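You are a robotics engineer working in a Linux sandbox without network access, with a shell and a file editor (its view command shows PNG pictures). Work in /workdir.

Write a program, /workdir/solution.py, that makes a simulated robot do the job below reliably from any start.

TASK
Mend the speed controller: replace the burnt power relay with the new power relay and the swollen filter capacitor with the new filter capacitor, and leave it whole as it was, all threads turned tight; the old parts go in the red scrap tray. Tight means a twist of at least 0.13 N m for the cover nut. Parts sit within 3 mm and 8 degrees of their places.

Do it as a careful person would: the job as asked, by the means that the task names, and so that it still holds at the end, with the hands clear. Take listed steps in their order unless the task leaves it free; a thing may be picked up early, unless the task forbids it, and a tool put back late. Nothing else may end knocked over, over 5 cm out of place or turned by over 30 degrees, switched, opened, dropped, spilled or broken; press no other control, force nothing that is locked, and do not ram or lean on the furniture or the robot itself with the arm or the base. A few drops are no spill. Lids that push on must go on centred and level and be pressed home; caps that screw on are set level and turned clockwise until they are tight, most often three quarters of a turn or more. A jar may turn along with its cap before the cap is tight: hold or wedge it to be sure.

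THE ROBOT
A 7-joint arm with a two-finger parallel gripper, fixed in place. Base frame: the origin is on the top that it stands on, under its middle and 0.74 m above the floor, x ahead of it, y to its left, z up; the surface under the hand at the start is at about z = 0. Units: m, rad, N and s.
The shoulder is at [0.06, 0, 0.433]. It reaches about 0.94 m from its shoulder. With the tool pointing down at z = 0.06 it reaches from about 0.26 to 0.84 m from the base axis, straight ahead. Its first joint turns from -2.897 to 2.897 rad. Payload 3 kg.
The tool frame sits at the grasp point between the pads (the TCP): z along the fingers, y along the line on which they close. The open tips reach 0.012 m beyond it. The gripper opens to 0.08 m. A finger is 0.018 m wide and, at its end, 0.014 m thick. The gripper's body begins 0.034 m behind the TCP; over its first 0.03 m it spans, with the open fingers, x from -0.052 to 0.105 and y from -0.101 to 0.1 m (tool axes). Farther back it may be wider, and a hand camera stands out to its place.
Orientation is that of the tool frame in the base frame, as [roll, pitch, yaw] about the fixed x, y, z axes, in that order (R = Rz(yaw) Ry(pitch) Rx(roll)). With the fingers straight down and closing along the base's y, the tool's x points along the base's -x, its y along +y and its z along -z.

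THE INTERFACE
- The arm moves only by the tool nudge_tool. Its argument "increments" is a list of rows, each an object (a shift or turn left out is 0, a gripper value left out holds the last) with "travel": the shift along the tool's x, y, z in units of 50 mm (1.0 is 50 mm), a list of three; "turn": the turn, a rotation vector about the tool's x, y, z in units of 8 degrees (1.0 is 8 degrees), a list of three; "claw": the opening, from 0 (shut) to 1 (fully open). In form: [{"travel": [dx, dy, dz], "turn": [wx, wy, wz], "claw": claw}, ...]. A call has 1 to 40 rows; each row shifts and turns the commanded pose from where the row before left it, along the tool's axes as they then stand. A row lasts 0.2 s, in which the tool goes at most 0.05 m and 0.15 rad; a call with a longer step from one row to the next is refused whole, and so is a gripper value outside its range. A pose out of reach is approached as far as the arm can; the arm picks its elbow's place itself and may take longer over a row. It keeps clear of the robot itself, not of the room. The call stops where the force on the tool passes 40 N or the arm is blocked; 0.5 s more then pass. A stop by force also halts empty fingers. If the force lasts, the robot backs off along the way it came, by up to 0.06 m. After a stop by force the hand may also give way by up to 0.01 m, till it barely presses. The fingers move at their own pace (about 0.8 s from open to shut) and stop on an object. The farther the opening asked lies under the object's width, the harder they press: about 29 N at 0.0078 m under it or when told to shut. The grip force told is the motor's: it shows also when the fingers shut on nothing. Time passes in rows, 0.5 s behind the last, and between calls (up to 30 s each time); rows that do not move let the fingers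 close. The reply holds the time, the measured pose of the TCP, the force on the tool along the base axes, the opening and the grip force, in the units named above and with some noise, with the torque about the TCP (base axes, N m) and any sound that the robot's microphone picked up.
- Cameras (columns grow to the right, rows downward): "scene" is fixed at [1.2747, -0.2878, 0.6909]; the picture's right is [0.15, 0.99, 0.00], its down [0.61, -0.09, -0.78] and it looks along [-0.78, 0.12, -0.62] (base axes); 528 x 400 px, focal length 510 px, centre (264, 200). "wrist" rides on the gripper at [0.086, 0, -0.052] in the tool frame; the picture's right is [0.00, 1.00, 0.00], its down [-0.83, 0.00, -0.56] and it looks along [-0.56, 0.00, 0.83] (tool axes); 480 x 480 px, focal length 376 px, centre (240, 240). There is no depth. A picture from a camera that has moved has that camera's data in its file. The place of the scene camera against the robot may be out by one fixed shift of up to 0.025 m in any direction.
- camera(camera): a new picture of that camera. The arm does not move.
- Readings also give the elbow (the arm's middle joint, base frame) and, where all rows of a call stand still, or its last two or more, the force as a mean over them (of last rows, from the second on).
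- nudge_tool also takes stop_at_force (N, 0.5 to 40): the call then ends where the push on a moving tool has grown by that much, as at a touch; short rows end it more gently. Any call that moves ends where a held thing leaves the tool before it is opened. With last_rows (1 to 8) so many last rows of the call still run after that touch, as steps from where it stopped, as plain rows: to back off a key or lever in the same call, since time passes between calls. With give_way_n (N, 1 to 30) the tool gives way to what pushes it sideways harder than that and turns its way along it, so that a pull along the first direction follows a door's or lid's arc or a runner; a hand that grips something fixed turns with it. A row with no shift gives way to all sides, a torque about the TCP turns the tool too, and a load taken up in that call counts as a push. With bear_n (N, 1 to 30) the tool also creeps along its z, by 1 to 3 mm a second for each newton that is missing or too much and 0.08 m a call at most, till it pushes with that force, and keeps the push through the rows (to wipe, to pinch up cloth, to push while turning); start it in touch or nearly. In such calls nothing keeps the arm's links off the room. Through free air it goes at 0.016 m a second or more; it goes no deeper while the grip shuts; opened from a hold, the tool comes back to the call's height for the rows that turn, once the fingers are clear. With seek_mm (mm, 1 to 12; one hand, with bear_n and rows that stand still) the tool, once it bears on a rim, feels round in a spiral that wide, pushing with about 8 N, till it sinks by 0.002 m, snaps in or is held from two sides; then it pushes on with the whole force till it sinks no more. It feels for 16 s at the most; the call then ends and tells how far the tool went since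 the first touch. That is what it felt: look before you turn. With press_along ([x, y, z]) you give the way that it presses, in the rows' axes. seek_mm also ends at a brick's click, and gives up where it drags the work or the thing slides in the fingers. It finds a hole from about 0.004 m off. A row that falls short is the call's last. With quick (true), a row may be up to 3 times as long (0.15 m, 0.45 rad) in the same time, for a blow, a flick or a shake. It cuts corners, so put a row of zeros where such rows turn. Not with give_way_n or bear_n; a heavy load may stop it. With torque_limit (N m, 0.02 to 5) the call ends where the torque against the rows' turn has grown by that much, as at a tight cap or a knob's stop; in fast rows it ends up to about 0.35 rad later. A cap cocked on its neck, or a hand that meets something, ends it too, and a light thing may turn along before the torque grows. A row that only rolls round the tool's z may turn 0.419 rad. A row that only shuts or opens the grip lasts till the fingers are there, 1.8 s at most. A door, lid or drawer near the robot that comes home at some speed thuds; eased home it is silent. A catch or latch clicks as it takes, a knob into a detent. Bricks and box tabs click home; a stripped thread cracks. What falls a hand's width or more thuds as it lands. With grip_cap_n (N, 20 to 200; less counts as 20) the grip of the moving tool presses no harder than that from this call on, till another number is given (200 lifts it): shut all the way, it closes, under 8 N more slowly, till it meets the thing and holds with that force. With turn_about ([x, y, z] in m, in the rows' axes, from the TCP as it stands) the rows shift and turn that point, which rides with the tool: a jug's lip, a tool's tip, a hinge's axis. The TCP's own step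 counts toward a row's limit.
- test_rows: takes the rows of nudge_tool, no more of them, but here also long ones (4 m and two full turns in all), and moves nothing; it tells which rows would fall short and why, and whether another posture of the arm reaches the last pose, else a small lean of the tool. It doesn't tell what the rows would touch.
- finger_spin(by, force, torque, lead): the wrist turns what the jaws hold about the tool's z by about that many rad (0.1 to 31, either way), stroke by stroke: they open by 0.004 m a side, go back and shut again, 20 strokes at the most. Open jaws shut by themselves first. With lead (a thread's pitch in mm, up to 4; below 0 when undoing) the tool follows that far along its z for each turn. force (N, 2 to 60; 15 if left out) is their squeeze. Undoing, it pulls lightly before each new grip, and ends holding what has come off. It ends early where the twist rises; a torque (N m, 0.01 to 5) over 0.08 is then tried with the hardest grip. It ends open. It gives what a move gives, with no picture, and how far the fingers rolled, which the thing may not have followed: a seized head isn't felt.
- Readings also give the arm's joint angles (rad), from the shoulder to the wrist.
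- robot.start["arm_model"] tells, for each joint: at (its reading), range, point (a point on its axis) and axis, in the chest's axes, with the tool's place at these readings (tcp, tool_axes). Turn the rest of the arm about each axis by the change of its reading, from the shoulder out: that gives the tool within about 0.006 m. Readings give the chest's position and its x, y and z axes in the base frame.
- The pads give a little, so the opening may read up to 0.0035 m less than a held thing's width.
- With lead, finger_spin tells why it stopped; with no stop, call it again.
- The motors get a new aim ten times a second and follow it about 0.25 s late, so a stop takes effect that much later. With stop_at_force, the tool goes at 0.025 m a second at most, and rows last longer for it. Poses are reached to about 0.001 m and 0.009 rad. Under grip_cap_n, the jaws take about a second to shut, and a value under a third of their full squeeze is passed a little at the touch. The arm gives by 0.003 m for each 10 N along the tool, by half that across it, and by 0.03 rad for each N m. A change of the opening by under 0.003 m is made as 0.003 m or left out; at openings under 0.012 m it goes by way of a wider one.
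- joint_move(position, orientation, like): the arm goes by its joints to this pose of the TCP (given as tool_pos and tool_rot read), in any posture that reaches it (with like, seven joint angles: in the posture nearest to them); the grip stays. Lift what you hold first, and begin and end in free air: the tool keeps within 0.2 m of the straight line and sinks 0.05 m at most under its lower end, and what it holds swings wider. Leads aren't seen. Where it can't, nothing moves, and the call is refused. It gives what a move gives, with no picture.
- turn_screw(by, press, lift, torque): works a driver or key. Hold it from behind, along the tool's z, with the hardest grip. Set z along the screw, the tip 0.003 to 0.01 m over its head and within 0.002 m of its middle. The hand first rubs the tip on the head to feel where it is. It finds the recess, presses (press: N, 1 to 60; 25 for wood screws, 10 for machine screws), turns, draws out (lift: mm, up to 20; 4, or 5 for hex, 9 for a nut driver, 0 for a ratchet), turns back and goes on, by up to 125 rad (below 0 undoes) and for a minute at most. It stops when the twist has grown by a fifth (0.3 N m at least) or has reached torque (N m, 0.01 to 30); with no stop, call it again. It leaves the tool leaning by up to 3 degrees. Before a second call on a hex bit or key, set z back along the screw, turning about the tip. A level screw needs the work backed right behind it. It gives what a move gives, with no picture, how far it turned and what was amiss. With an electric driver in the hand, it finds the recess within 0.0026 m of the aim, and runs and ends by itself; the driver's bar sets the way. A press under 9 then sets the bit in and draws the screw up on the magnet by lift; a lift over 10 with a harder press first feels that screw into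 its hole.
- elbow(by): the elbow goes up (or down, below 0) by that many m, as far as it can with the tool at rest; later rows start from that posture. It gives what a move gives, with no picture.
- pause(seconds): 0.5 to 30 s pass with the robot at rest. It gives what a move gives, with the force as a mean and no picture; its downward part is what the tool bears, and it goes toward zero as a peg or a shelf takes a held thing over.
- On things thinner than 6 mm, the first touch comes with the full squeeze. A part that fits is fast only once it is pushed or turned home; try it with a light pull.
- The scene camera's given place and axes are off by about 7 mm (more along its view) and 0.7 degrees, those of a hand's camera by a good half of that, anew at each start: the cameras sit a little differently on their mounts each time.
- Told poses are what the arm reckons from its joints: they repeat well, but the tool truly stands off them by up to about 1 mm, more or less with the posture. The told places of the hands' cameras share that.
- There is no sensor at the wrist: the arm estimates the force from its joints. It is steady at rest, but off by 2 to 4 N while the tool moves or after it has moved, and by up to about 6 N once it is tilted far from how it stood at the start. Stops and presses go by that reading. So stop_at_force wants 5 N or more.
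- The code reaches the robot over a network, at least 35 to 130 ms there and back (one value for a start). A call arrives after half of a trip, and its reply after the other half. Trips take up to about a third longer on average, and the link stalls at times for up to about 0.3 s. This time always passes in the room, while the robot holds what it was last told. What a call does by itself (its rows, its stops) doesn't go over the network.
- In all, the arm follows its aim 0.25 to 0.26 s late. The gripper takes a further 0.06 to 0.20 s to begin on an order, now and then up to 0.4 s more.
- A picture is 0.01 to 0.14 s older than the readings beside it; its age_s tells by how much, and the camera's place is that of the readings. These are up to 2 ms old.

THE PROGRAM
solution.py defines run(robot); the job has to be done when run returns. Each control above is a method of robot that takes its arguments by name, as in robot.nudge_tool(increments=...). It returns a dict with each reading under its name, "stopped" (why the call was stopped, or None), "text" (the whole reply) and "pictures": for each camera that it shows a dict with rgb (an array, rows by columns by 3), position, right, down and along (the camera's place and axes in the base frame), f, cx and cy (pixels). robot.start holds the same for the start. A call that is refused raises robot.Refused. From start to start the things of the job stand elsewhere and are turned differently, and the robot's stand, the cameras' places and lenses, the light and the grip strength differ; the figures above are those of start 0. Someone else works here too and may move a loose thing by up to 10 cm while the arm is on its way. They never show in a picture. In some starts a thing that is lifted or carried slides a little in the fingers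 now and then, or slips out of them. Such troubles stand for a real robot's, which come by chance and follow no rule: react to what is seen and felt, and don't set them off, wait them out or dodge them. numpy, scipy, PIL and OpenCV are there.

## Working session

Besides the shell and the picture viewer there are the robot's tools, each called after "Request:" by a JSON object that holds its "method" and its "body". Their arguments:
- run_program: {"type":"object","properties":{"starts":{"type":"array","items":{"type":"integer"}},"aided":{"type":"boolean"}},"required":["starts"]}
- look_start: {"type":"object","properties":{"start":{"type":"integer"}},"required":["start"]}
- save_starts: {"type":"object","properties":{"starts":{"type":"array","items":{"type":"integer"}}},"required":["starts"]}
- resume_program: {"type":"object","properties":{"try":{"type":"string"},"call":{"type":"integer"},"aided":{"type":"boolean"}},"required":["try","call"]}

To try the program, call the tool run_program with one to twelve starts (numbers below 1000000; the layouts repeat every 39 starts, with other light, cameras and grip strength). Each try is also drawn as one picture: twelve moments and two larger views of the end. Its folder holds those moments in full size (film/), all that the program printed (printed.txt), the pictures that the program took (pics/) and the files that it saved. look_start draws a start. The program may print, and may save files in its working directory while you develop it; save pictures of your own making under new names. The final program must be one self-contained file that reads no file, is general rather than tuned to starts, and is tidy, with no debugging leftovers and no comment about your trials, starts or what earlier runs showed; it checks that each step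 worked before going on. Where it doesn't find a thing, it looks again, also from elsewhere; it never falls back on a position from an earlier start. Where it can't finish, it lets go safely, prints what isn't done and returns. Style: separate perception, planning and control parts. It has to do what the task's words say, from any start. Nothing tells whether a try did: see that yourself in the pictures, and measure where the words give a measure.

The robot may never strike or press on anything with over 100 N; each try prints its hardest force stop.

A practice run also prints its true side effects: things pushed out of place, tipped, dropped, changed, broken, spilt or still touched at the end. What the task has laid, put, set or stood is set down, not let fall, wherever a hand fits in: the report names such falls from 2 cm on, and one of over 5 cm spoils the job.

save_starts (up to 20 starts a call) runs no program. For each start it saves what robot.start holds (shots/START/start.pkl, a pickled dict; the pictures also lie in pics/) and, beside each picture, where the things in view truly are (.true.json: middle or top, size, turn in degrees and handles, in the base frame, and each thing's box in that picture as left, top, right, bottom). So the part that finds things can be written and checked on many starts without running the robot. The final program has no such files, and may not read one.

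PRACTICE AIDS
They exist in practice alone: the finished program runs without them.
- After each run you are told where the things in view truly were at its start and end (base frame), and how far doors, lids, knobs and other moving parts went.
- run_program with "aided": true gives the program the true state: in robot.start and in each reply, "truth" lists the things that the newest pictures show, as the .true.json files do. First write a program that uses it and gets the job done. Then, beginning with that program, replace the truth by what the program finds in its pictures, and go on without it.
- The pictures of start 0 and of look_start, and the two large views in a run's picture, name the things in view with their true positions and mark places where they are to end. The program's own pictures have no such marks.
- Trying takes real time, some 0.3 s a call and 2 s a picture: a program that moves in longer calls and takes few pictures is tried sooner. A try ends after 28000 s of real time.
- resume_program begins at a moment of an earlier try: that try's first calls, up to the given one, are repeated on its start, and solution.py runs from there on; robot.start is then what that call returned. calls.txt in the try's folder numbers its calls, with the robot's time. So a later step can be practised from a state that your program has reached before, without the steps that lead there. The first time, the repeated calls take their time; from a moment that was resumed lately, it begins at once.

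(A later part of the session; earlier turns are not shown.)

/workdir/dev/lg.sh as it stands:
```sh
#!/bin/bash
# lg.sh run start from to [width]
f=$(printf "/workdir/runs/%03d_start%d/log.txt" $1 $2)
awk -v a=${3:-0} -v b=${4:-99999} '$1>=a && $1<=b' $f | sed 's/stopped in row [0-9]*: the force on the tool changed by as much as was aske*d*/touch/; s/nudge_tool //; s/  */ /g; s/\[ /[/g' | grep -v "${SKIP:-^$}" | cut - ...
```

```bash
cd /workdir && cat src/32_plan.py src/34_grasp.py; ls runs/028_start40 runs/028_start40/film
```

```text
class Planner:
    """Chooses poses of the hand that the arm reaches and that keep clear of all things."""

    def __init__(self, kinematics, world):
        self.kinematics, self.world = kinematics, world

    def arm_room(self, postures, blocks):
        """The clearance of the wrist and the forearm, taken as a chain of balls."""
        poses, joints, _ = self.kinematics.forward(postures)
        flange = poses[:, :3, 3] - 0.21 * poses[:, :3, 2]
        balls = [(flange, 0.065), (flange - 0.045 * poses[:, :3, 2], 0.055), (joints[:, 4], 0.075)]
        balls += [(joints[:, 4] + share * (joints[:, 3] - joints[:, 4]), 0.11) for share in (0.2, 0.45)]
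        return np.min([nearest(middle[:, None], blocks, radius + 0.03) - radius for middle, radius in balls], axis=0)

    def room(self, poses, postures, opening, but=()):
        """The clearance of the hand and the arm in each pose.

        The finger tips may come close to the ground; they only have to stay above it.
        """
        ground, blocks = self.world.ground(), self.world.obstacles(but)
        fingers = carry_each(poses, finger_points(opening))
        return np.min([nearest(carry_each(poses, HAND_BODY), ground + blocks),
                       nearest(fingers, blocks) + 0.002,
                       np.where(nearest(fingers, ground) > 0.001, 0.03, -1),
                       self.arm_room(postures, ground + blocks)], axis=0)

    def rate(self, poses, opening, but=(), least=0.004, hover=0.0):
        """A cost for each pose, endless where the hand cannot be, and the postures."""
        poses = np.asarray(poses)
        postures, good = self.kinematics.solve(poses)
        if hover and good.any():
            above = poses[good]
            above[:, 2, 3] += hover
            good[good] = self.kinematics.solve(above, postures[good])[1]
        cost = np.full(len(poses), np.inf)
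        if good.any():
            room = self.room(poses[good], postures[good], opening, but)
            tight = np.maximum(0, 1 - (room - least) / 0.016) ** 2
            cost[good] = np.where(room >= least, 2 * tight + self.kinematics.strain(postures[good]), np.inf)
        return cost, postures

    def viewpoint(self, target, distance, posture, mount, tilts, unlike=(), along=(0, 0, -1)):
        """A pose of the hand from which its camera sees the target well, or None.

        The target shows a little above the middle of the picture. Directions of view near
        `along` are preferred, and those near the ones in `unlike` are avoided.
        """
        sight = unit(mount[:3, 2] - 0.1 * mount[:3, 1])
        poses, costs = [], []
        for heading, tilt, reach in itertools.product(np.arange(0, 360, 20), tilts, (1, 1.25, 1.6)):
            axes = hand_axes(heading * DEG, tilt * DEG)
            way = axes @ sight
            poses.append(frame(target - reach * distance * way - axes @ mount[:3, 3], axes))
            alike = sum(max(0, 1 - np.arccos(min(1, way @ other)) / (40 * DEG)) for other in unlike)
            costs.append(3 * (reach - 1) + 8 * alike + 3 * (1 - way @ along))
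        poses = np.array(poses)
        cost, postures = self.rate(poses, 0.08, least=0.02)
        cost += costs + 0.4 * np.abs(postures - posture).max(axis=1)
        around = target + 0.012 * np.array([X, -X, Y, -Y])
        blocks = [block for block in self.world.obstacles() if block.distance(target) > 0.012]
        for index in np.nonzero(np.isfinite(cost))[0]:
            eye = carry(poses[index], mount[:3, 3])
            cost[index] += 5 * np.any([block.hides(eye, around) for block in blocks], axis=0).mean()
        return poses[np.argmin(cost)] if np.isfinite(cost.min()) else None

    def views_from_above(self, height, x=0.0):
        """Upright poses over the controller that differ by quarter turns of the last joint alone."""
        place = carry(self.world.bench, (x, 0, height))
        bearing = np.arctan2(place[1], place[0] - self.kinematics.points[1, 0])
        poses = [frame(place, hand_axes(bearing - roll)) for roll in (-3.1, -1.55, 0, 1.55)]
        return [pose for pose, cost in zip(poses, self.rate(poses, 0.08)[0]) if np.isfinite(cost)]

    def sweep(self, start, end):
        """The postures through which the joints run from start to end."""
        return np.linspace(start, end, 6 + int(np.abs(end - start).max() / 0.05))

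    def sweep_room(self, start, end, opening):
        """The clearance of the hand and its load all along a run of the joints; a deep dip counts as a tight spot."""
        postures = self.sweep(start, end)
        poses = self.kinematics.forward(postures)[0]
        dip = poses[[0, -1], 2, 3].min() - poses[:, 2, 3]
        room = np.minimum(self.room(poses, postures, opening), np.maximum(0.004, 0.052 - dip))
        load = self.world.held()
        if load:
            x, y, z = load.kind.half
            points = carry(load.in_hand, skin(slab(-z, (-x, x), (-y, y)), slab(z, (-x, x), (-y, y)), 0.01))
            room = np.minimum(room, nearest(carry_each(poses, points), self.world.ground() + self.world.obstacles()))
        return room

    def chains(self, start, end):
        """Ways between two stations, each a pose and a posture: straight, then by ever higher ones."""
        yield [start, end]
        lower = min(start[0][2, 3], end[0][2, 3])
        halfway = (start[1] + end[1]) / 2
        middle = self.kinematics.forward(halfway[None])[0][0]
        upright = frame(middle[:3, 3], least_turn(middle[:3, 2], -Z) @ middle[:3, :3])
        raised = [[], [], []]
        for height in lower + np.array([0.025, 0.05, 0.075, 0.1, 0.14, 0.19, 0.25, 0.32]):
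            poses = [shifted(pose, (height - pose[2, 3]) * Z) for pose in (start[0], upright, end[0])]
            postures, good = self.kinematics.solve(poses, [start[1], halfway, end[1]])
            good &= height > np.array([start[0][2, 3], 0, end[0][2, 3]]) + 0.005
            raised = [[(poses[index], postures[index])] if good[index] else raised[index] for index in range(3)]
            yield [start, *raised[0], *raised[2], end]
            if height > lower + 0.06:
                yield [start, *raised[0], *raised[1], *raised[2], end]

    def route(self, posture, goal, opening):
        """The stations by which the joints take the hand to the goal, as low as is safe."""
        (end,), (good,) = self.kinematics.solve([goal])
        if not good:
            raise Setback("a pose is out of reach")
        best, chosen = -np.inf, None
        for chain in self.chains((self.kinematics.forward(posture[None])[0][0], posture), (goal, end)):
            rooms = [self.sweep_room(a[1], b[1], opening) for a, b in zip(chain, chain[1:])]
            wanted = np.full(len(rooms), 0.012)
            wanted[0] = min(wanted[0], rooms[0][0] - 0.002)
            wanted[-1] = min(wanted[-1], rooms[-1][-1] - 0.002)
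            least = np.array([room.min() for room in rooms])
            if (least >= wanted).all():
                return chain[1:]
            if (least >= np.minimum(wanted, 0.003)).all() and (least - wanted).min() > best:
                best, chosen = (least - wanted).min(), chain[1:]
        if chosen is None:
            raise Setback("there is no free way for the arm")
        return chosen


PAD = 0.0065  # how far beyond the TCP the used part of the pads has its middle
HOVER = 0.06
GRIP_PLAYS, RELEASE_PLAY = (0.016, 0.01), 0.008
SMALL_TILTS, ALL_TILTS = (0, -8, 8, -16, -24), (0, -6, 6, -12, 12, -18, 18, -24, 24, -32, 32, 40, 48)
QUARTER_TURN_TILTS = (-36, -30, -24, 44, 50, 56)


def tip_drop(axes, up=Z):
    """How far the finger tips reach below the middle of the pads."""
    return (0.012 - PAD) * abs(up @ axes[:, 2]) + 0.009 * abs(up @ axes[:, 0])


def hand_on(point, axes):
    """The tool pose with the middle of the pads at that point."""
    return frame(point - PAD * axes[:, 2], axes)


def closing_ways(kind, pose):
    """The directions near the level along which the jaws can close on a thing, with its width."""
    axes = pose[:3, :3].T
    if kind is COVER:
        ways = [(axes[1], 2 * FAN_HALF)]
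    elif not kind.is_round:
        ways = list(zip(axes, 2 * kind.half))
    elif abs(pose[2, 2]) > 0.7:
        ways = [(turn(step * 20 * DEG * axes[2]) @ axes[0], 2 * kind.half[0]) for step in range(9)]
    else:
        ways = [(unit(np.cross(axes[2], Z)), 2 * kind.half[0]), (axes[2], 2 * kind.half[2])]
    return [(sign * way, width) for way, width in ways for sign in (1, -1) if abs(way[2]) < 0.72]


class Grasp:
    """A way to hold a thing, and its own direction that is to point up when it is let go.

    The jaws may stand askew to its faces; they then need a span that is more than its width.
    """

    def __init__(self, in_hand, width, up, cost=0.0, askew=0.0, span=None):
        self.in_hand, self.width, self.up, self.cost = in_hand, width, up, cost
        self.askew, self.span = askew, span or width
        self.opening = None

    def tool(self, pose):
        """The tool pose for a pose of the thing."""
        return pose @ inverse(self.in_hand)


def grasps_on(kind, pose, tilts, quarter_turn=False, askews=(0,), raises=(0,)):
    """Grasps on a thing at that pose: to carry it as it lies, or to turn its top a quarter turn upward."""
    up = pose[:3, :3] @ kind.up(pose)
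    if kind.is_round and abs(pose[2, 2]) > 0.7:
        askews = (0,)
    grasps, lean_cost = [], 0 if quarter_turn else 1 / 3 if kind is COVER else 1 / 12
    for (closing, width), tilt in itertools.product(closing_ways(kind, pose), tilts):
        down = unit(closing * (up @ closing) - up)
        axes = np.c_[np.cross(closing, down), closing, down] @ turn(tilt * DEG * Y)
        ups = [up]
        if quarter_turn:
            ups.append(unit(down * (axes[:, 2] @ down) - axes[:, 2]))
            if (ups[1] - up) @ pose[:3, 2] < 0.5:
                continue
        point = pose[:3, 3].copy()
        for way in ups:
            half = kind.extent(pose, way)
            wanted = half + FAN_HEIGHT / 2 if kind is COVER else 0.0 if quarter_turn else half - 0.011
            point += max(wanted, tip_drop(axes, way) + 0.0022 - half) * way
        for askew, extra in itertools.product(askews, raises):
            if extra == 0 or (point - pose[:3, 3]) @ up + extra - tip_drop(axes, up) < kind.extent(pose, up) - 0.009:
                cost = lean_cost * abs(tilt) + abs(askew) / 12 + extra / 0.004
                tool = hand_on(point + extra * up, turn(askew * DEG * Z) @ axes)
                span = 2 * kind.extent(pose, tool[:3, 1]) if askew else width
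                grasps.append(Grasp(inverse(tool) @ pose, width, ups[-1] @ pose[:3, :3], cost, askew * DEG, span))
    return grasps


class Strokes:
    """How the hand turns a nut: to and fro about the upright between two headings, at one tilt."""

    def __init__(self, tilt, low, high):
        self.tilt, self.low, self.high = tilt, low, high
        self.span = high - low

    def pose(self, nut_place, heading):
        axes = hand_axes(heading, self.tilt)
        return hand_on(nut_place + (tip_drop(axes) - 0.0042) * Z, axes)

    def arc(self, pose, nut_place, angle):
        """The poses by which the hand turns from a pose about the nut's axis; above 0 undoes."""
        count = 1 + int(abs(angle) / (0.12 if self.tilt else 0.3))
        return [level(nut_place, part) @ frame(-nut_place) @ pose for part in np.linspace(0, angle, count + 1)[1:]]


class TaskPlanner(Planner):
    """Chooses how to take a thing and where to put it.

    A goal is a pose of the thing together with a cost.
    """

    def rank(self, thing, grasps):
        """The grasps that the hand can make, cheapest first; each is given its opening and its whole cost."""
        ranked = []
        for span in {round(grasp.span, 3) for grasp in grasps}:
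            group = [grasp for grasp in grasps if round(grasp.span, 3) == span]
            tools = [grasp.tool(thing.pose) for grasp in group]
            costs = np.array([self.rate(tools, span + play, [thing], 0.003, HOVER)[0] + 0.6 * index
                              for index, play in enumerate(GRIP_PLAYS)])
            for grasp, options in zip(group, costs.T):
                grasp.opening, grasp.cost = span + GRIP_PLAYS[np.argmin(options)], grasp.cost + options.min()
            ranked += [grasp for grasp in group if np.isfinite(grasp.cost)]
        return sorted(ranked, key=lambda grasp: grasp.cost)

    def goal_costs(self, thing, grasp, goals):
        """The whole cost of each goal for a grasp, endless where the grasp cannot bring the thing.

        Finger tips that stand out a little below the thing may touch down before it.
        """
        if not goals:
            return np.array([np.inf])
        poses, extras = zip(*goals)
        opening = grasp.span + RELEASE_PLAY
        tools = np.array([grasp.tool(pose) for pose in poses])
        floors = np.array([pose[2, 3] - thing.kind.extent(pose) for pose in poses])
        short = np.clip(floors + 0.0015 - carry_each(tools, finger_points(opening))[..., 2].min(axis=1), 0, 0.007)
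        tools[:, 2, 3] += short
        return self.rate(tools, opening, [thing], 0.002, HOVER)[0] + extras + short / 0.002

    def least_cost(self, thing, grasp, goals):
        return self.goal_costs(thing, grasp, goals).min()

    def goal_from(self, posture, load, grasp, goals, height):
        """The best goal for the load, counting how far the way to that height over it has to climb."""
        costs = self.goal_costs(load, grasp, goals)
        best, chosen = np.inf, None
        for index in np.argsort(costs)[:20]:
            if costs[index] >= best:
                break
            above = shifted(grasp.tool(goals[index][0]), height * Z)
            try:
                top = max(pose[2, 3] for pose, _ in self.route(posture, above, grasp.span))
            except Setback:
                continue
            cost = costs[index] + 20 * max(0.0, top - max(above[2, 3], 0.1))
            if cost < best:
                best, chosen = cost, goals[index][0]
        if chosen is None:
            raise Setback(f"the hand gets to no place for the {load.name}")
        return chosen

    def choose(self, thing, grasps, goals_for):
        """The grasp with which the thing is best taken and brought to a goal, or None."""
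        best, chosen = np.inf, None
        for tried, grasp in enumerate(self.rank(thing, grasps)):
            if grasp.cost >= best or (chosen and tried >= 6):
                break
            cost = grasp.cost + self.least_cost(thing, grasp, goals_for(grasp))
            if cost < best:
                best, chosen = cost, grasp
        return chosen

    def lies_clear(self, thing):
        """Whether a thing lies apart from all others."""
        x, y, z = thing.kind.half
        points = carry(thing.pose, skin(slab(-z, (-x, x), (-y, y)), slab(z, (-x, x), (-y, y)), 0.01))
        return nearest(points, self.world.obstacles([thing])) > 0.008

    def footing(self, outlines):
        """For sets of points round a footprint, the height of the floor; NaN unless it is flat and bare."""
        floor = self.world.ground_height(outlines)
        bare = (self.world.chart.read(self.world.bare_table, outlines) > 0.5).mean(axis=1) > 0.9
        return np.where((floor > 0).all(axis=1) | ((floor == 0).all(axis=1) & bare), floor[:, 0], np.nan)

    def crowding(self, thing, footprints, wanted):
        """A cost for how near other things stand to each footprint.

        The wanted distances are those to low things, to tall things and to the parts still to be fetched.
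        """
        world = self.world
        blocks = world.obstacles([thing])
        awaited = [block for part in (world.new_relay, world.new_capacitor)
                   if part in world.loose() and part is not thing and part.pose is not None for block in part.blocks()]
        cost = 0
        for group, distance in zip((blocks, [block for block in blocks if block.top > 0.045], awaited), wanted):
            room = nearest(footprints + 0.015 * Z, group, distance)
            cost += np.where(room > 0.012, 3 * (1 - room / distance) ** 2, np.inf)
        return cost

    def bench_places(self, thing, step):
        """Places on a grid over the bench, with a cost for the way there and for an awkward reach."""
        places = bench_chart(self.world.bench, step).points.reshape(-1, 3)
        reach = np.hypot(places[:, 0] - self.kinematics.points[1, 0], places[:, 1])
        cost = 3 * np.linalg.norm(places - thing.place, axis=1) + 15 * np.maximum(0, np.abs(reach - 0.54) - 0.14)
        return places[reach < 0.86], cost[reach < 0.86]

    def spots(self, thing, count=8):
        """Free places for a small thing, well apart from each other, each with a cost.

        The table's edge is shunned, room is left for the cover while it is still to come off,
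        and a red nut is rather not carried over the red tray.
        """
        world = self.world
        places, cost = self.bench_places(thing, 0.02)
        footprints, outlines, verges = (places[:, None] + np.c_[circle(radius, 12), np.zeros(12)]
                                        for radius in (0.018, 0.025, 0.075))
        floor = self.footing(outlines)
        cost += np.where(np.isnan(floor), np.inf, floor == 0) + self.crowding(thing, footprints, (0.05, 0.1, 0.1))
        brink = (world.ground_height(verges) == 0) & (world.chart.read(world.bare_table, verges) < 0.5)
        cost += 2 * brink.mean(axis=1)
        if world.cover.fitted and world.old_relay.fitted:
            cost += 6 * (nearest(footprints + 0.015 * Z, self.cover_berth()) < 0.025)
        if thing.kind is NUT and world.tray.pose is not None:
            ways = np.linspace(places, thing.place, 20, axis=1) * [1, 1, 0]
            cost += 2.5 * (nearest(ways + world.tray.place[2] * Z, world.tray.blocks()) < 0.02)
        spots = []
        while len(spots) < count and np.isfinite(cost.min()):
            best = np.argmin(cost)
            spots.append((places[best] + floor[best] * Z, cost[best]))
            cost[np.linalg.norm(places - places[best], axis=1) < 0.05] = np.inf
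        return spots

    def tray_spots(self, thing):
        """Free places on the floor of the tray, each with a cost."""
        tray = self.world.tray
        others = self.world.obstacles(but=[thing, tray])
        spots = []
        for x, y in itertools.product((-0.03, 0.03, 0), (0, -0.014, 0.014)):
            place = carry(tray.pose, (x, y, TRAY_WALL - TRAY.half[2]))
            room = nearest((place + 0.01 * Z)[None], others, 0.04)
            if room > 0.023:
                spots.append((place, 50 * (0.04 - room) + 30 * abs(y) + (x == 0)))
        return spots

    def cover_goals(self, cover):
        """Free places where the cover stands flat on the jig or on the table."""
        places, way = self.bench_places(cover, 0.01)
        x, y = np.meshgrid(np.linspace(-1, 1, 9), np.linspace(-1, 1, 7))
        grid = np.c_[x.ravel(), y.ravel(), np.zeros(x.size)]
        goals = []
        for yaw in yaw_of(self.world.bench) + np.array([0, 90, 20, 70, -20, -70]) * DEG:
            outline, footprint = (carry(level((0, 0, 0), yaw), grid * (COVER.half + margin)) for margin in (0.006, 0))
            floor = self.footing(places[:, None] + outline)
            flat = np.nonzero(~np.isnan(floor))[0]
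            cost = way[flat] + self.crowding(cover, places[flat, None] + footprint, (0.03, 0.04, 0.12))
            for rank in range(0, min(np.isfinite(cost).sum(), 120), 6):
                best = np.argsort(cost)[rank]
                middle = places[flat[best]] + (floor[flat[best]] + COVER_HALF_HEIGHT) * Z
                goals += [(level(middle, yaw + flip), cost[best]) for flip in (0, np.pi)]
        return goals

    def cover_berth(self):
        """A list with the room that the cover would take if it were set aside now."""
        cover = self.world.cover
        goals = self.cover_goals(cover)
        grasp = self.choose(cover, grasps_on(COVER, cover.pose, SMALL_TILTS), lambda grasp: goals)
        if grasp is None:
            return []
        return [Block(goals[np.argmin(self.goal_costs(cover, grasp, goals))][0], -COVER.half, COVER.half)]

    @staticmethod
    def goals_on(spots, kind, grasp, headings=12):
        """Goals on the spots, with the grasp's direction up, or not quite if the hand would lean far."""
        back = -grasp.in_hand[2, :3]
        lean = np.arccos(np.clip(back @ grasp.up, -1, 1))
        goals = []
        for short in (0, 7 * DEG, 13 * DEG) if lean > 30 * DEG else (0,):
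            up = turn(short * unit(np.cross(grasp.up, back) + 1e-12)) @ grasp.up
            tipped = frame(rotation=least_turn(up, Z) if up[2] > -0.9 else least_turn(-up, Z) @ turn(np.pi * X))
            for (place, cost), yaw in itertools.product(spots, np.arange(headings) * 2 * np.pi / headings):
                goals.append((level(place + kind.extent(tipped) * Z, yaw) @ tipped, cost + short / (9 * DEG)))
        return goals

    def serving(self, thing, grasps, goals_for):
        """Those grasps with which the thing could be brought to a goal, best first."""
        costs = [grasp.cost + self.least_cost(thing, grasp, goals_for(grasp)) for grasp in grasps]
        return [grasps[index] for index in np.argsort(costs) if np.isfinite(costs[index])]

    def staging_goals(self, thing, grasps):
        """Goals at which the thing, the way up it is, would lie well for one of these grasps."""
        if thing.kind is COVER:
            goals = self.cover_goals(thing)
        else:
            flat = thing.kind.resting(frame(rotation=thing.pose[:3, :3]), 0.0)
            goals = [(level(place, yaw) @ flat, cost) for place, cost in self.spots(thing, 10)
                     for yaw in np.arange(0, 360, 24) * DEG]
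        if not goals or not grasps:
            return []
        following = np.min([self.rate([grasp.tool(pose) for pose, _ in goals], grasp.width + 0.03, [thing], 0.003)[0]
                            for grasp in grasps[:4]], axis=0)
        return [(pose, cost + min(more, 20)) for (pose, cost), more in zip(goals, following)]

    def strokes(self, nut, place):
        """The strokes, as upright and as long as may be, that turn a nut at that place."""
        step = 0.1
        bearing = np.arctan2(place[1], place[0] - self.kinematics.points[1, 0])
        headings = bearing + np.arange(-22, 23) * step
        best, chosen = -np.inf, None
        for tilt in np.array([0, -8, -14, -20, -26]) * DEG:
            poses = [Strokes(tilt, 0, 0).pose(place, heading) for heading in headings]
            cost, postures = self.rate(poses, 0.034, [nut, self.world.cover], 0.001, HOVER)
            good = np.isfinite(cost) & (postures[:, 3] > self.kinematics.low[3] + 0.05)
            good[1:] &= np.abs(np.diff(postures[:, 6])) < 1
            for first, last in itertools.combinations(range(len(headings)), 2):
                if 10 <= last - first <= 36 and good[first:last + 1].all():
                    worth = (last - first) * step + 6 * tilt - 0.001 * abs(headings[first] + headings[last] - 2 * bearing)
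                    if worth > best:
                        best, chosen = worth, Strokes(tilt, headings[first], headings[last])
        if chosen is None:
            raise Setback(f"the hand cannot turn the {nut.name}")
        return chosen

    def side_view(self, hover, point, opening):
        """A second pose from which to see a point: the first turned about it, or else raised."""
        turned = [level(point, angle) @ frame(-point) @ hover for angle in (1.5, -1.5, 0.9, -0.9)]
        poses = turned + [shifted(hover, 0.05 * Z)]
        cost, postures = self.rate(poses + [hover], opening, least=0.01)
        cost = cost[:-1] + [0, 0, 1, 1, 4] + 9 * (np.abs(postures[:-1] - postures[-1]).max(axis=1) > 2)
        return poses[np.argmin(cost)] if np.isfinite(cost.min()) else hover


runs/028_start40:
calls.txt
film
film.png
log.txt
pics
printed.txt
snaps.pkl
solution.py
state0.pkl
state201.pkl
state230.pkl
state26.pkl
state262.pkl
state371.pkl
state403.pkl
state626.pkl
state736.pkl
state854.pkl
state90.pkl
state986.pkl

runs/028_start40/film:
00_0s.png
01_50s.png
02_92s.png
03_155s.png
04_224s.png
05_362s.png
06_500s.png
07_730s.png
08_857s.png
09_1056s.png
10_1239s.png
11_1503s.png
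```

View /workdir/runs/028_start40/film.png

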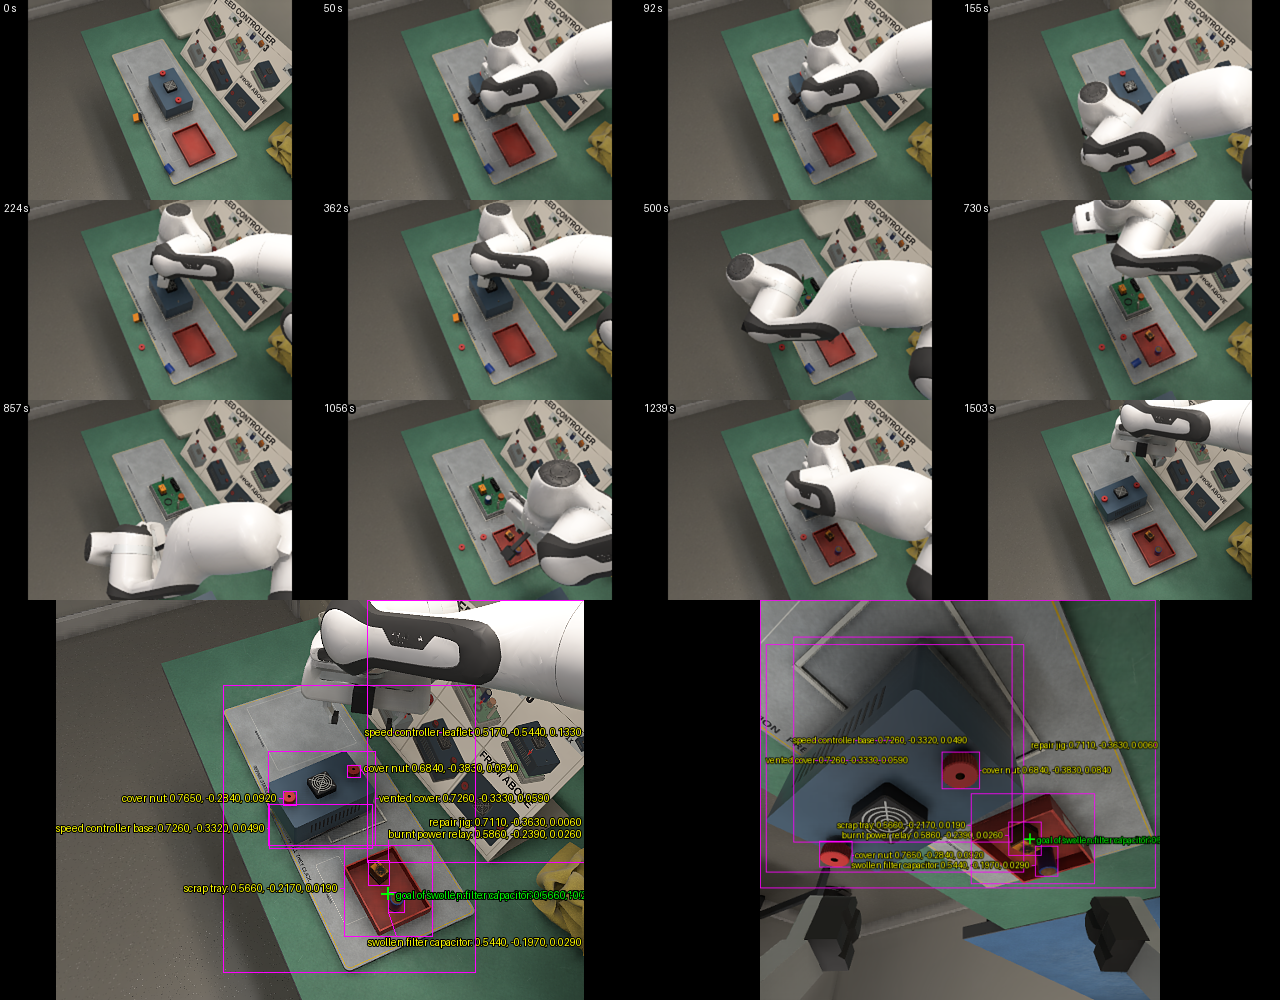

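```bash
cd /workdir && sed -n '950,966p' runs/028_start40/calls.txt | cut -c1-400; cat runs/028_start40/printed.txt | tail -20; awk '$1>=950 && $1<=965' runs/028_start40/log.txt | cut -c1-330; cat dev/trace.py
```

```text
950 1458.5 s nudge_tool
951 1459.8 s nudge_tool
952 1461.4 s nudge_tool
953 1463.2 s nudge_tool
954 1463.9 s nudge_tool
955 1464.0 s camera
956 1465.0 s nudge_tool
957 1466.0 s nudge_tool
958 1467.0 s nudge_tool
959 1468.0 s nudge_tool
960 1469.7 s nudge_tool
961 1470.4 s nudge_tool
962 1470.5 s camera
963 1472.1 s joint_move
964 1473.8 s nudge_tool
965 1474.8 s nudge_tool
966 1476.0 s nudge_tool
Not done: tighten the second nut; check the bench 1503s setbacks 11
 951 1459.8         lower left 0.3 off[0.5 0.8] F[2.6, 2.0, 1.2]
 952 1461.4         grip o0.0212 f33.7 tilt-9 askew0 planned[-0.2 -0.6  8.1]
 955 1463.9         measure_load [ 2.8 -0.2  9.8] pitch-5.8 m0.47 second nut [ 28.6 -24.  122.1] up4 yaw-135 err[-1.   2.1  0.1] t18
 955 1463.9   PRINT tighten the second nut: the hand gets to no place for the second nut
 955 1463.9   let_go
 957 1466.0     ! nudge_tool stopped in row 2: the force on the tool passed its limit at 40 N (the    F [-2.2, -4.2, -2.8] z 0.1425 o 0.0223
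 958 1467.0   PRINT tighten the second nut: the hand did not get through
 958 1467.0   let_go
 962 1470.4     measure_load [ 1.9  0.1 12.6] pitch-4.5 m0.33 second nut [ 28.  -22.6 139.8] up5 yaw-135 err[-0.6  2.6 -0.2] t27
 962 1470.4     put_down
 963 1472.1       ! joint_move the held thing left the tool; the commanded pose is now the measured o   F [2.7, 0.4, 1.0] z 0.163 o 0.0
 964 1473.8   PRINT tighten the second nut: the second nut slipped out of the fingers
 964 1473.8   let_go


# ---- development tail ----
import pickle,os,sys,time,traceback,copy,builtins
RESUME=None
STOP_AFTER=None
_L=open('log.txt','w',buffering=1); _S=dict(calls=0,clock=0,truth={},depth=0,snaps=[],rep=None,last=None)
np.set_printoptions(precision=1,suppress=True,linewidth=200)
def log(*a): builtins.print(f"{_S['calls']:4d} {_S['clock']:6.1f} "+'  '*_S['depth']+' '.join(str(x) for x in a),file=_L)
def print(*a):
    log('PRINT',*a); _S['np']=_S.get('np',0)+1
    if 'Not done' in str(a[0]) or 'mended' in str(a[0]): builtins.print(str(a[0])[:60],f"{_S['clock']:.0f}s setbacks {_S['np']-1}")
NAMES={'cover':'vented cover','first nut':'cover nut','second nut':'cover nut','burnt relay':'burnt power relay','swollen capacitor':'swollen filter capacitor','new relay':'new power relay','new capacitor':'new filter capacitor','scrap tray':'scrap tray'}
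class Spy:
    def __init__(s,r): s.r=r; s.start=r.start; s.Refused=r.Refused
    def __getattr__(s,n):
        def f(**k):
            try: rep=getattr(s.r,n)(**k)
            except s.r.Refused as e: log('! REFUSED',n,str(e)[:80],k if n=='joint_move' else ''); raise
            _S['calls']+=1; _S['clock']=rep.get('clock',_S['clock'])
            if n=='camera': _S['truth']=rep.get('truth') or []
            else:
                _S['last']=rep
                if rep['stopped'] or rep.get('heard') or 'short' in rep['text']: log('!',n,(rep['stopped'] or '')[:70],rep.get('heard') or '','SHORT '+rep['text'][:200] if 'short' in rep['text'] else '','F',rep['wrist_force'],'z',rep['tool_pos'][2],'o',rep['opening'])
            return rep
        return f
def B(p):
    w=_S['rep'].world
    if p is None: return 'None'
    if w.bench is None: return str(p[:3,3]*1000)
    l=inverse(w.bench)@p; return f'{l[:3,3]*1000} up{np.degrees(np.arccos(np.clip(l[2,2],-1,1))):.0f} yaw{yaw_of(l)/DEG:.0f}'
def err(th,pose=None):
    pose=pose if pose is not None else (th.pose if th.in_hand is None else _S['rep'].hand.arm.pose@th.in_hand)
    if pose is None: return f'{th.name} LOST'
    c=[t for t in _S['truth'] if t['name']==NAMES[th.name]]
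    if not c: return f'{th.name} {B(pose)}'
    p=pose[:3,3]+(0.007*pose[:3,2] if th.kind is COVER else 0); t=min(c,key=lambda t:np.linalg.norm(p-t['centre']))
    return f"{th.name} {B(pose)} err{(p-t['centre'])*1000} t{t['tilt']}"
def wrap(cls,name,after=None):
    f=getattr(cls,name)
    def g(self,*a,**k):
        log(name,*[x.name for x in a if isinstance(x,Thing)]); _S['depth']+=1
        try:
            r=f(self,*a,**k)
            if after: log('=',after(self,r,*a,**k))
            return r
        finally: _S['depth']-=1
    setattr(cls,name,g)
def post(cls,name,after):
    f=getattr(cls,name)
    def g(self,*a,**k):
        r=f(self,*a,**k); t=after(self,r,*a,**k)
        if t: log(name,t)
        return r
    setattr(cls,name,g)
def _snap(s,v):
    w=s.world; _S['snaps'].append(dict(call=_S['calls'],by=[f.name for f in traceback.extract_stack() if f.name not in ('g','<lambda>')][-7:-1],tool=s.arm.pose,q=s.arm.posture,opening=s.arm.opening,truth=_S['truth'],cast=s.cast,corr=s.correction,blind=np.packbits(v.blind),
        world={t.name:(t.pose,t.in_hand,t.fitted) for t in w.things},bench=w.bench,leaflet=w.leaflet))
post(Scout,'snap',_snap)
post(Study,'matched',lambda s,r,p:_S.update(m=round(r,2)))
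for n in ('pick','put_down','lay_better','let_go','plug_in','refit_cover','unscrew','start_nut','tighten','take_upright'): wrap(Mechanic,n)
wrap(Scout,'find_bench',lambda s,r:f"{s.correction[:3,3]*1000} m{_S['m']} cast {s.cast.round(2).tolist()}")
post(Scout,'take_stock',lambda s,r,v:' | '.join(err(t) for t in s.world.loose()))
wrap(Scout,'inspect',lambda s,r,t:err(t))
post(Scout,'recheck',lambda s,r,t:f"{err(t)} m{_S['m']}")
post(Scout,'measure_load',lambda s,r:(lambda t:f"{t.in_hand[:3,3]*1000} pitch{np.degrees(np.arctan2(t.in_hand[0,2],-t.in_hand[2,2])):.1f} m{r:.2f} {err(t)}")(s.world.held()))
post(Scout,'measure_fixture',lambda s,r,k,p,*a:f"{B(r)} moved {None if r is None else (r-p)[:3,3]*1000} m{_S['m']}")
post(Hand,'lower',lambda s,r,g,*a,**k:f"left {r*1000:.1f} off{(s.arm.pose-g)[:2,3]*1000} F{_S['last']['wrist_force']}")
post(Hand,'grip',lambda s,r,t,g:f"o{s.arm.opening} f{_S['last']['finger_force']} tilt{np.degrees(np.arcsin(s.arm.pose[2,0])):.0f} askew{g.askew/DEG:.0f} planned{g.in_hand[:3,3]*1000}")
post(Hand,'release',lambda s,r:f"{B(s.arm.pose)}")
post(Mechanic,'creep',lambda s,r,*a:' '.join(f'{x*100:.0f}' for x in r))
post(Mechanic,'pull',lambda s,r:f"{r}")
post(Mechanic,'stroke',lambda s,r,k,p,a,b:f"{b:.1f} off{(s.arm.pose-s.arm.aim)[:3,3]*1000} F{_S['last']['wrist_force']} o{s.arm.opening}")
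post(TaskPlanner,'strokes',lambda s,r,*a:f"tilt{r.tilt/DEG:.0f} span{r.span:.1f}")
post(Mechanic,'resisting_twist',lambda s,r,*a:f"{r:.3f}")
_iw=is_worn
def is_worn(p,v):
    x=_iw(p,v); log('worn',x); return x
DROP=0.25
_tr=Hand.travel
def travel(s,goal):
    load=s.world.held()
    if 'rng' not in _S: _S['rng']=np.random.default_rng(int(_S['start']['pictures']['wrist']['rgb'].sum())+SEED)
    g=_S['rng']
    if load and g.random()<DROP and _S.get('drops',0)<6:
        _S['drops']=_S.get('drops',0)+1
        r=s.planner.route(s.arm.posture,goal,s.arm.opening); k=g.integers(len(r))
        for pose,q in r[:k]: s.arm.swing([pose],q)
        q=s.arm.posture+(r[k][1]-s.arm.posture)*g.random(); pose=s.planner.kinematics.forward(q[None])[0][0]
        s.arm.swing([pose],q); log('INJECT',load.name,B(s.arm.pose@load.in_hand))
        s.arm.claw(s.arm.opening+0.007,rest=2); s.arm.claw(0.0,rest=1); s.check_load()
    return _tr(s,goal)
Hand.travel=travel
SEED=1
NUTLOG=False
_st=Mechanic.stroke
def stroke(s,k,p,a,b):
    _st(s,k,p,a,b)
    if NUTLOG and b<0:
        s.arm.picture('scene'); c=[t for t in _S['truth'] if t['name']=='cover nut' and np.linalg.norm(p-t['centre'])<0.02]
        log('  nut',[(t['centre'][2],t['yaw'],t['tilt']) for t in c])
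        _S['k']=_S.get('k',0)+1
        if _S['k']==4:
            s.resisting_twist(k,p)
Mechanic.stroke=stroke
_ti=Mechanic.tighten
def tighten(s,*a): _S['k']=0; return _ti(s,*a)
Mechanic.tighten=tighten
_ls=lettering_side
def lettering_side(r,v):
    x=_ls(r,v); log('lettering',round(float(x),4)); return x
_attempt=Repair.attempt
def attempt(self,name,step):
    arm=self.hand.arm; r=arm.robot; arm.robot=None; pickle.dump(self,open(f"state{_S['calls']}.pkl",'wb')) if False else pickle.dump(dict(things={t.name:(t.pose,t.in_hand,t.fitted) for t in self.world.things},w={k:getattr(self.world,k) for k in ('bench','leaflet','bare_table')},cast=self.scout.cast,corr=self.scout.correction,mount=self.scout.told_mount,aim=arm.aim,step=name,start=_S['start']),open(f"state{_S['calls']}.pkl",'wb')); arm.robot=r
    log('STEP',name); _S['depth']=1
    try: ok=_attempt(self,name,step)
    finally: _S['depth']=0; pickle.dump(_S['snaps'],open('snaps.pkl','wb'))
    if name==STOP_AFTER: raise SystemExit
    return ok
Repair.attempt=attempt
def run(robot):
    spy=Spy(robot); st=None
    if RESUME:
        import glob
        st=pickle.load(open(f'/workdir/runs/{RESUME[0]}/state{RESUME[1]}.pkl','rb')); _S['calls']=RESUME[1]; spy.start=st['start']
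    _S['start']=spy.start
    rep=_S['rep']=Repair(spy)
    if st:
        for t in rep.world.things: t.pose,t.in_hand,t.fitted=st['things'][t.name]
        for k,v in st['w'].items(): setattr(rep.world,k,v)
        rep.world.chart=bench_chart(rep.world.bench,0.003); rep.scout.cast,rep.scout.correction=st['cast'],st['corr']; rep.hand.arm.aim=st['aim']; rep.hand.arm.rest()
        steps=rep.steps(); steps=steps[[n for n,_ in steps].index(st['step']):]; rep.steps=lambda:steps
    try:
        left=rep.carry_out()
        print("Not done: " + "; ".join(left) if left else "The controller is mended.")
    except SystemExit: pass
    except Exception: log(traceback.format_exc()); builtins.print('CRASH',traceback.format_exc()[-300:])
```

```bash
cd /workdir && SKIP='camera' dev/lg.sh 28 65 400 470 190; echo; SKIP='camera' dev/lg.sh 28 69 236 475 250
```

```text
 401 613.8 lower left 0.6 off[-0.1 0.5] F[0.1, 0.2, 1.9]
 402 615.2 grip o0.029 f42.2 tilt0 askew0 planned[0.4 -0.3 7.1]
 405 617.6 measure_load [-1.1 -1.1 8.1] pitch34.5 m0.84 new capacitor [239.2 -82.9 52.1] up90 yaw105 err[0.5 0.6 -0.9] t90
 405 617.6 put_down
 406 619.5 INJECT new capacitor [238.5 -84.1 52.9] up90 yaw78
 408 622.2 PRINT fit the new capacitor: the new capacitor slipped out of the fingers
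 408 622.2 let_go
 411 626.2 plug_in new capacitor
 411 626.2 take_upright new capacitor
 411 626.2 inspect new capacitor
 421 635.0 take_stock cover [400.1 -129.7 28. ] up0 yaw70 err[-0.1 -0.5 -0. ] t0 | scrap tray [190.6 34.7 19. ] up0 yaw-0 err[-1.2 1.1 0. ] t0 | first nut [139.6 -89.9 14.5] up0 yaw-15 err[-
 430 647.8 = new capacitor [239.7 -83.3 19. ] up90 yaw77 err[-1.5 -0.7 -0. ] t90
 430 647.8 lay_better new capacitor
 430 647.8 pick new capacitor
 437 658.1 recheck new capacitor [239.4 -83.5 19. ] up90 yaw77 err[-1.1 -0.8 -0. ] t90 m1.0
 439 661.5 ! stopped in row 11: the arm was blocked (forearm on something outside); F [1.3, 0.4, 0.7] z 0.043 o 0.0383
 440 662.4 ! stopped in row 2: the arm was blocked (forearm on something outside); F [1.1, -0.2, 0.4] z 0.0429 o 0.0383
 440 662.4 lower left 17.8 off[0.4 0.4] F[1.1, -0.2, 0.4]
 440 662.4 PRINT fit the new capacitor: something is in the way to the new capacitor
 440 662.4 let_go
 443 666.3 plug_in new capacitor
 443 666.3 take_upright new capacitor
 443 666.3 inspect new capacitor
 456 684.4 = new capacitor [239.9 -83.4 19. ] up90 yaw77 err[-1.6 -0.6 -0. ] t90
 456 684.4 lay_better new capacitor
 456 684.4 pick new capacitor
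 463 694.6 recheck new capacitor [239.2 -83.4 19. ] up90 yaw77 err[-1. -1. -0.] t90 m1.0
 465 698.0 ! stopped in row 11: the arm was blocked (forearm on something outside); F [1.7, 0.5, 0.2] z 0.044 o 0.038
 466 698.9 ! stopped in row 2: the arm was blocked (forearm on something outside); F [1.4, 0.2, 0.2] z 0.044 o 0.038
 466 698.9 lower left 18.9 off[0.6 0.3] F[1.4, 0.2, 0.2]
 466 698.9 PRINT fit the new capacitor: something is in the way to the new capacitor
 466 698.9 let_go
 469 702.7 plug_in new capacitor
 469 702.7 take_upright new capacitor
 469 702.7 inspect new capacitor

 237 411.5 lower left -0.5 off[-0.2 0.1] F[0.9, 2.4, -0.2]
 238 413.0 grip o0.0276 f29.3 tilt8 askew0 planned[0.3 0.2 4.9]
 241 415.5 measure_load [1.4 -0.7 5.3] pitch-85.0 m0.57 new relay [-68.9 -89.3 52.7] up93 yaw165 err[-1.3 0.9 -0.3] t90
 241 415.5 put_down
 243 421.0 INJECT new relay [21.5 -74.5 71.5] up86 yaw-38
 245 423.8 PRINT fit the new relay: the new relay slipped out of the fingers
 245 423.8 let_go
 248 427.9 plug_in new relay
 248 427.9 take_upright new relay
 248 427.9 inspect new relay
 258 437.6 take_stock cover [379.1 -110.6 28. ] up0 yaw70 err[-0.6 0.5 0. ] t0 | scrap tray [189.3 34.5 19. ] up0 yaw-0 err[0.5 -1. 0. ] t0 | first nut [140.5 -90.1 14.5] up0 yaw60 err[-1.8 1. -0.5] t0 | second nut [60.1 -170.3 6.5] up0 yaw-61 err[-0
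 267 449.5 take_stock cover [379.1 -110.6 28. ] up0 yaw70 err[-0.6 0.5 0. ] t0 | scrap tray [189.3 34.5 19. ] up0 yaw-0 err[0.5 -1. 0. ] t0 | first nut [140.5 -90.1 14.5] up0 yaw60 err[-1.8 1. -0.5] t0 | second nut [60.1 -170.3 6.5] up0 yaw-61 err[-0
 276 459.3 take_stock cover [379.1 -110.6 28. ] up0 yaw70 err[-0.6 0.5 0. ] t0 | scrap tray [189.3 34.5 19. ] up0 yaw-0 err[0.5 -1. 0. ] t0 | first nut [140.5 -90.1 14.5] up0 yaw60 err[-1.8 1. -0.5] t0 | second nut [60.1 -170.3 6.5] up0 yaw-61 err[-0
 285 473.9 = new relay [2.1 -102.2 22. ] up180 yaw-59 err[-0.4 0.3 -0. ] t180
 285 473.9 lay_better new relay
 285 473.9 pick new relay
 289 485.8 recheck new relay [1.9 -102.5 22. ] up180 yaw-57 err[-0.2 0.6 -0. ] t180 m0.51
 292 490.8 lower left -0.7 off[-0.2 0.2] F[-1.3, 1.8, 1.1]
 293 492.0 grip o0.0198 f29.3 tilt-30 askew0 planned[-0.5 0.1 6.2]
 296 494.6 measure_load [0. -0.6 6.3] pitch151.3 m0.98 new relay [3.1 -103. 56.3] up179 yaw-56 err[-1.5 1.1 -0.7] t180
 296 494.6 put_down
 298 499.5 INJECT new relay [66.9 -87.6 68.9] up115 yaw26
 300 502.5 PRINT fit the new relay: the new relay slipped out of the fingers
 300 502.5 let_go
 303 506.7 plug_in new relay
 303 506.7 take_upright new relay
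 303 506.7 inspect new relay
 313 516.0 take_stock cover [379.1 -110.6 28. ] up0 yaw70 err[-0.6 0.5 0. ] t0 | scrap tray [189.3 34.5 19. ] up0 yaw-0 err[0.5 -1. 0. ] t0 | first nut [140.5 -90.1 14.5] up0 yaw60 err[-1.8 1. -0.5] t0 | second nut [60.1 -170.3 6.5] up0 yaw-61 err[-0
 322 528.7 take_stock cover [379.1 -110.6 28. ] up0 yaw70 err[-0.6 0.5 0. ] t0 | scrap tray [189.3 34.5 19. ] up0 yaw-0 err[0.5 -1. 0. ] t0 | first nut [140.5 -90.1 14.5] up0 yaw60 err[-1.8 1. -0.5] t0 | second nut [60.1 -170.3 6.5] up0 yaw-61 err[-0
 331 537.9 take_stock cover [379.1 -110.6 28. ] up0 yaw70 err[-0.6 0.5 0. ] t0 | scrap tray [189.3 34.5 19. ] up0 yaw-0 err[0.5 -1. 0. ] t0 | first nut [140.5 -90.1 14.5] up0 yaw60 err[-1.8 1. -0.5] t0 | second nut [60.1 -170.3 6.5] up0 yaw-61 err[-0
 340 549.8 take_stock cover [379.1 -110.6 28. ] up0 yaw70 err[-0.6 0.5 0. ] t0 | scrap tray [189.3 34.5 19. ] up0 yaw-0 err[0.5 -1. 0. ] t0 | first nut [140.5 -90.1 14.5] up0 yaw60 err[-1.8 1. -0.5] t0 | second nut [60.1 -170.3 6.5] up0 yaw-61 err[-0
 349 567.6 = new relay [75.3 -80.5 22. ] up180 yaw-130 err[-0.4 -0. -0. ] t180
 349 567.6 lay_better new relay
 349 567.6 pick new relay
 353 576.7 PRINT fit the new relay: the new relay is not where it was
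 353 576.7 let_go
 356 580.8 plug_in new relay
 356 580.8 take_upright new relay
 356 580.8 inspect new relay
 366 591.2 take_stock cover [379.1 -110.6 28. ] up0 yaw70 err[-0.6 0.5 0. ] t0 | scrap tray [189.3 34.5 19. ] up0 yaw-0 err[0.5 -1. 0. ] t0 | first nut [140.5 -90.1 14.5] up0 yaw60 err[-1.8 1. -0.5] t0 | second nut [60.1 -170.3 6.5] up0 yaw-61 err[-0
 375 604.4 take_stock cover [379.1 -110.6 28. ] up0 yaw70 err[-0.6 0.5 0. ] t0 | scrap tray [189.3 34.5 19. ] up0 yaw-0 err[0.5 -1. 0. ] t0 | first nut [140.5 -90.1 14.5] up0 yaw60 err[-1.8 1. -0.5] t0 | second nut [60.1 -170.3 6.5] up0 yaw-61 err[-0
 384 613.8 take_stock cover [379.1 -110.6 28. ] up0 yaw70 err[-0.6 0.5 0. ] t0 | scrap tray [189.3 34.5 19. ] up0 yaw-0 err[0.5 -1. 0. ] t0 | first nut [140.5 -90.1 14.5] up0 yaw60 err[-1.8 1. -0.5] t0 | second nut [60.1 -170.3 6.5] up0 yaw-61 err[-0
 393 625.7 take_stock cover [379.1 -110.6 28. ] up0 yaw70 err[-0.6 0.5 0. ] t0 | scrap tray [189.3 34.5 19. ] up0 yaw-0 err[0.5 -1. 0. ] t0 | first nut [140.5 -90.1 14.5] up0 yaw60 err[-1.8 1. -0.5] t0 | second nut [60.1 -170.3 6.5] up0 yaw-61 err[-0
 393 625.7 PRINT fit the new relay: the new relay is nowhere to be seen
 393 625.7 let_go
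 396 629.4 plug_in new relay
 396 629.4 take_upright new relay
 396 629.4 inspect new relay
 405 637.8 take_stock cover [379.1 -110.6 28. ] up0 yaw70 err[-0.6 0.5 0. ] t0 | scrap tray [189.3 34.5 19. ] up0 yaw-0 err[0.5 -1. 0. ] t0 | first nut [140.5 -90.1 14.5] up0 yaw60 err[-1.8 1. -0.5] t0 | second nut [60.1 -170.3 6.5] up0 yaw-61 err[-0
 414 654.7 = new relay [75.5 -80.4 22. ] up180 yaw-128 err[-0.7 -0.1 -0. ] t180
 414 654.7 lay_better new relay
 414 654.7 pick new relay
 418 663.7 PRINT fit the new relay: the new relay is not where it was
 418 663.7 let_go
 421 668.2 plug_in new relay
 421 668.2 take_upright new relay
 421 668.2 inspect new relay
 431 677.1 take_stock cover [379.1 -110.6 28. ] up0 yaw70 err[-0.6 0.5 0. ] t0 | scrap tray [189.3 34.5 19. ] up0 yaw-0 err[0.5 -1. 0. ] t0 | first nut [140.5 -90.1 14.5] up0 yaw60 err[-1.8 1. -0.5] t0 | second nut [60.1 -170.3 6.5] up0 yaw-61 err[-0
 440 693.7 = new relay [75.5 -80.5 22. ] up180 yaw-129 err[-0.6 -0. -0. ] t180
 440 693.7 lay_better new relay
 440 693.7 pick new relay
 444 702.2 PRINT fit the new relay: the new relay is not where it was
 444 702.2 let_go
 447 706.4 plug_in new relay
 447 706.4 take_upright new relay
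 447 706.4 inspect new relay
 457 716.8 take_stock cover [379.1 -110.6 28. ] up0 yaw70 err[-0.6 0.5 0. ] t0 | scrap tray [189.3 34.5 19. ] up0 yaw-0 err[0.5 -1. 0. ] t0 | first nut [140.5 -90.1 14.5] up0 yaw60 err[-1.8 1. -0.5] t0 | second nut [60.1 -170.3 6.5] up0 yaw-61 err[-0
 466 733.4 = new relay [75.6 -80.4 22. ] up180 yaw-128 err[-0.7 -0.1 -0. ] t180
 466 733.4 lay_better new relay
 466 733.4 pick new relay
 470 742.0 PRINT fit the new relay: the new relay is not where it was
 470 742.0 STEP let go
 470 742.0 let_go
 473 746.2 PRINT Not done: fit the new relay; scrap the swollen capacitor; fit the new capacitor; put the cover back; tighten the first nut; tighten the second nut; check the bench
```

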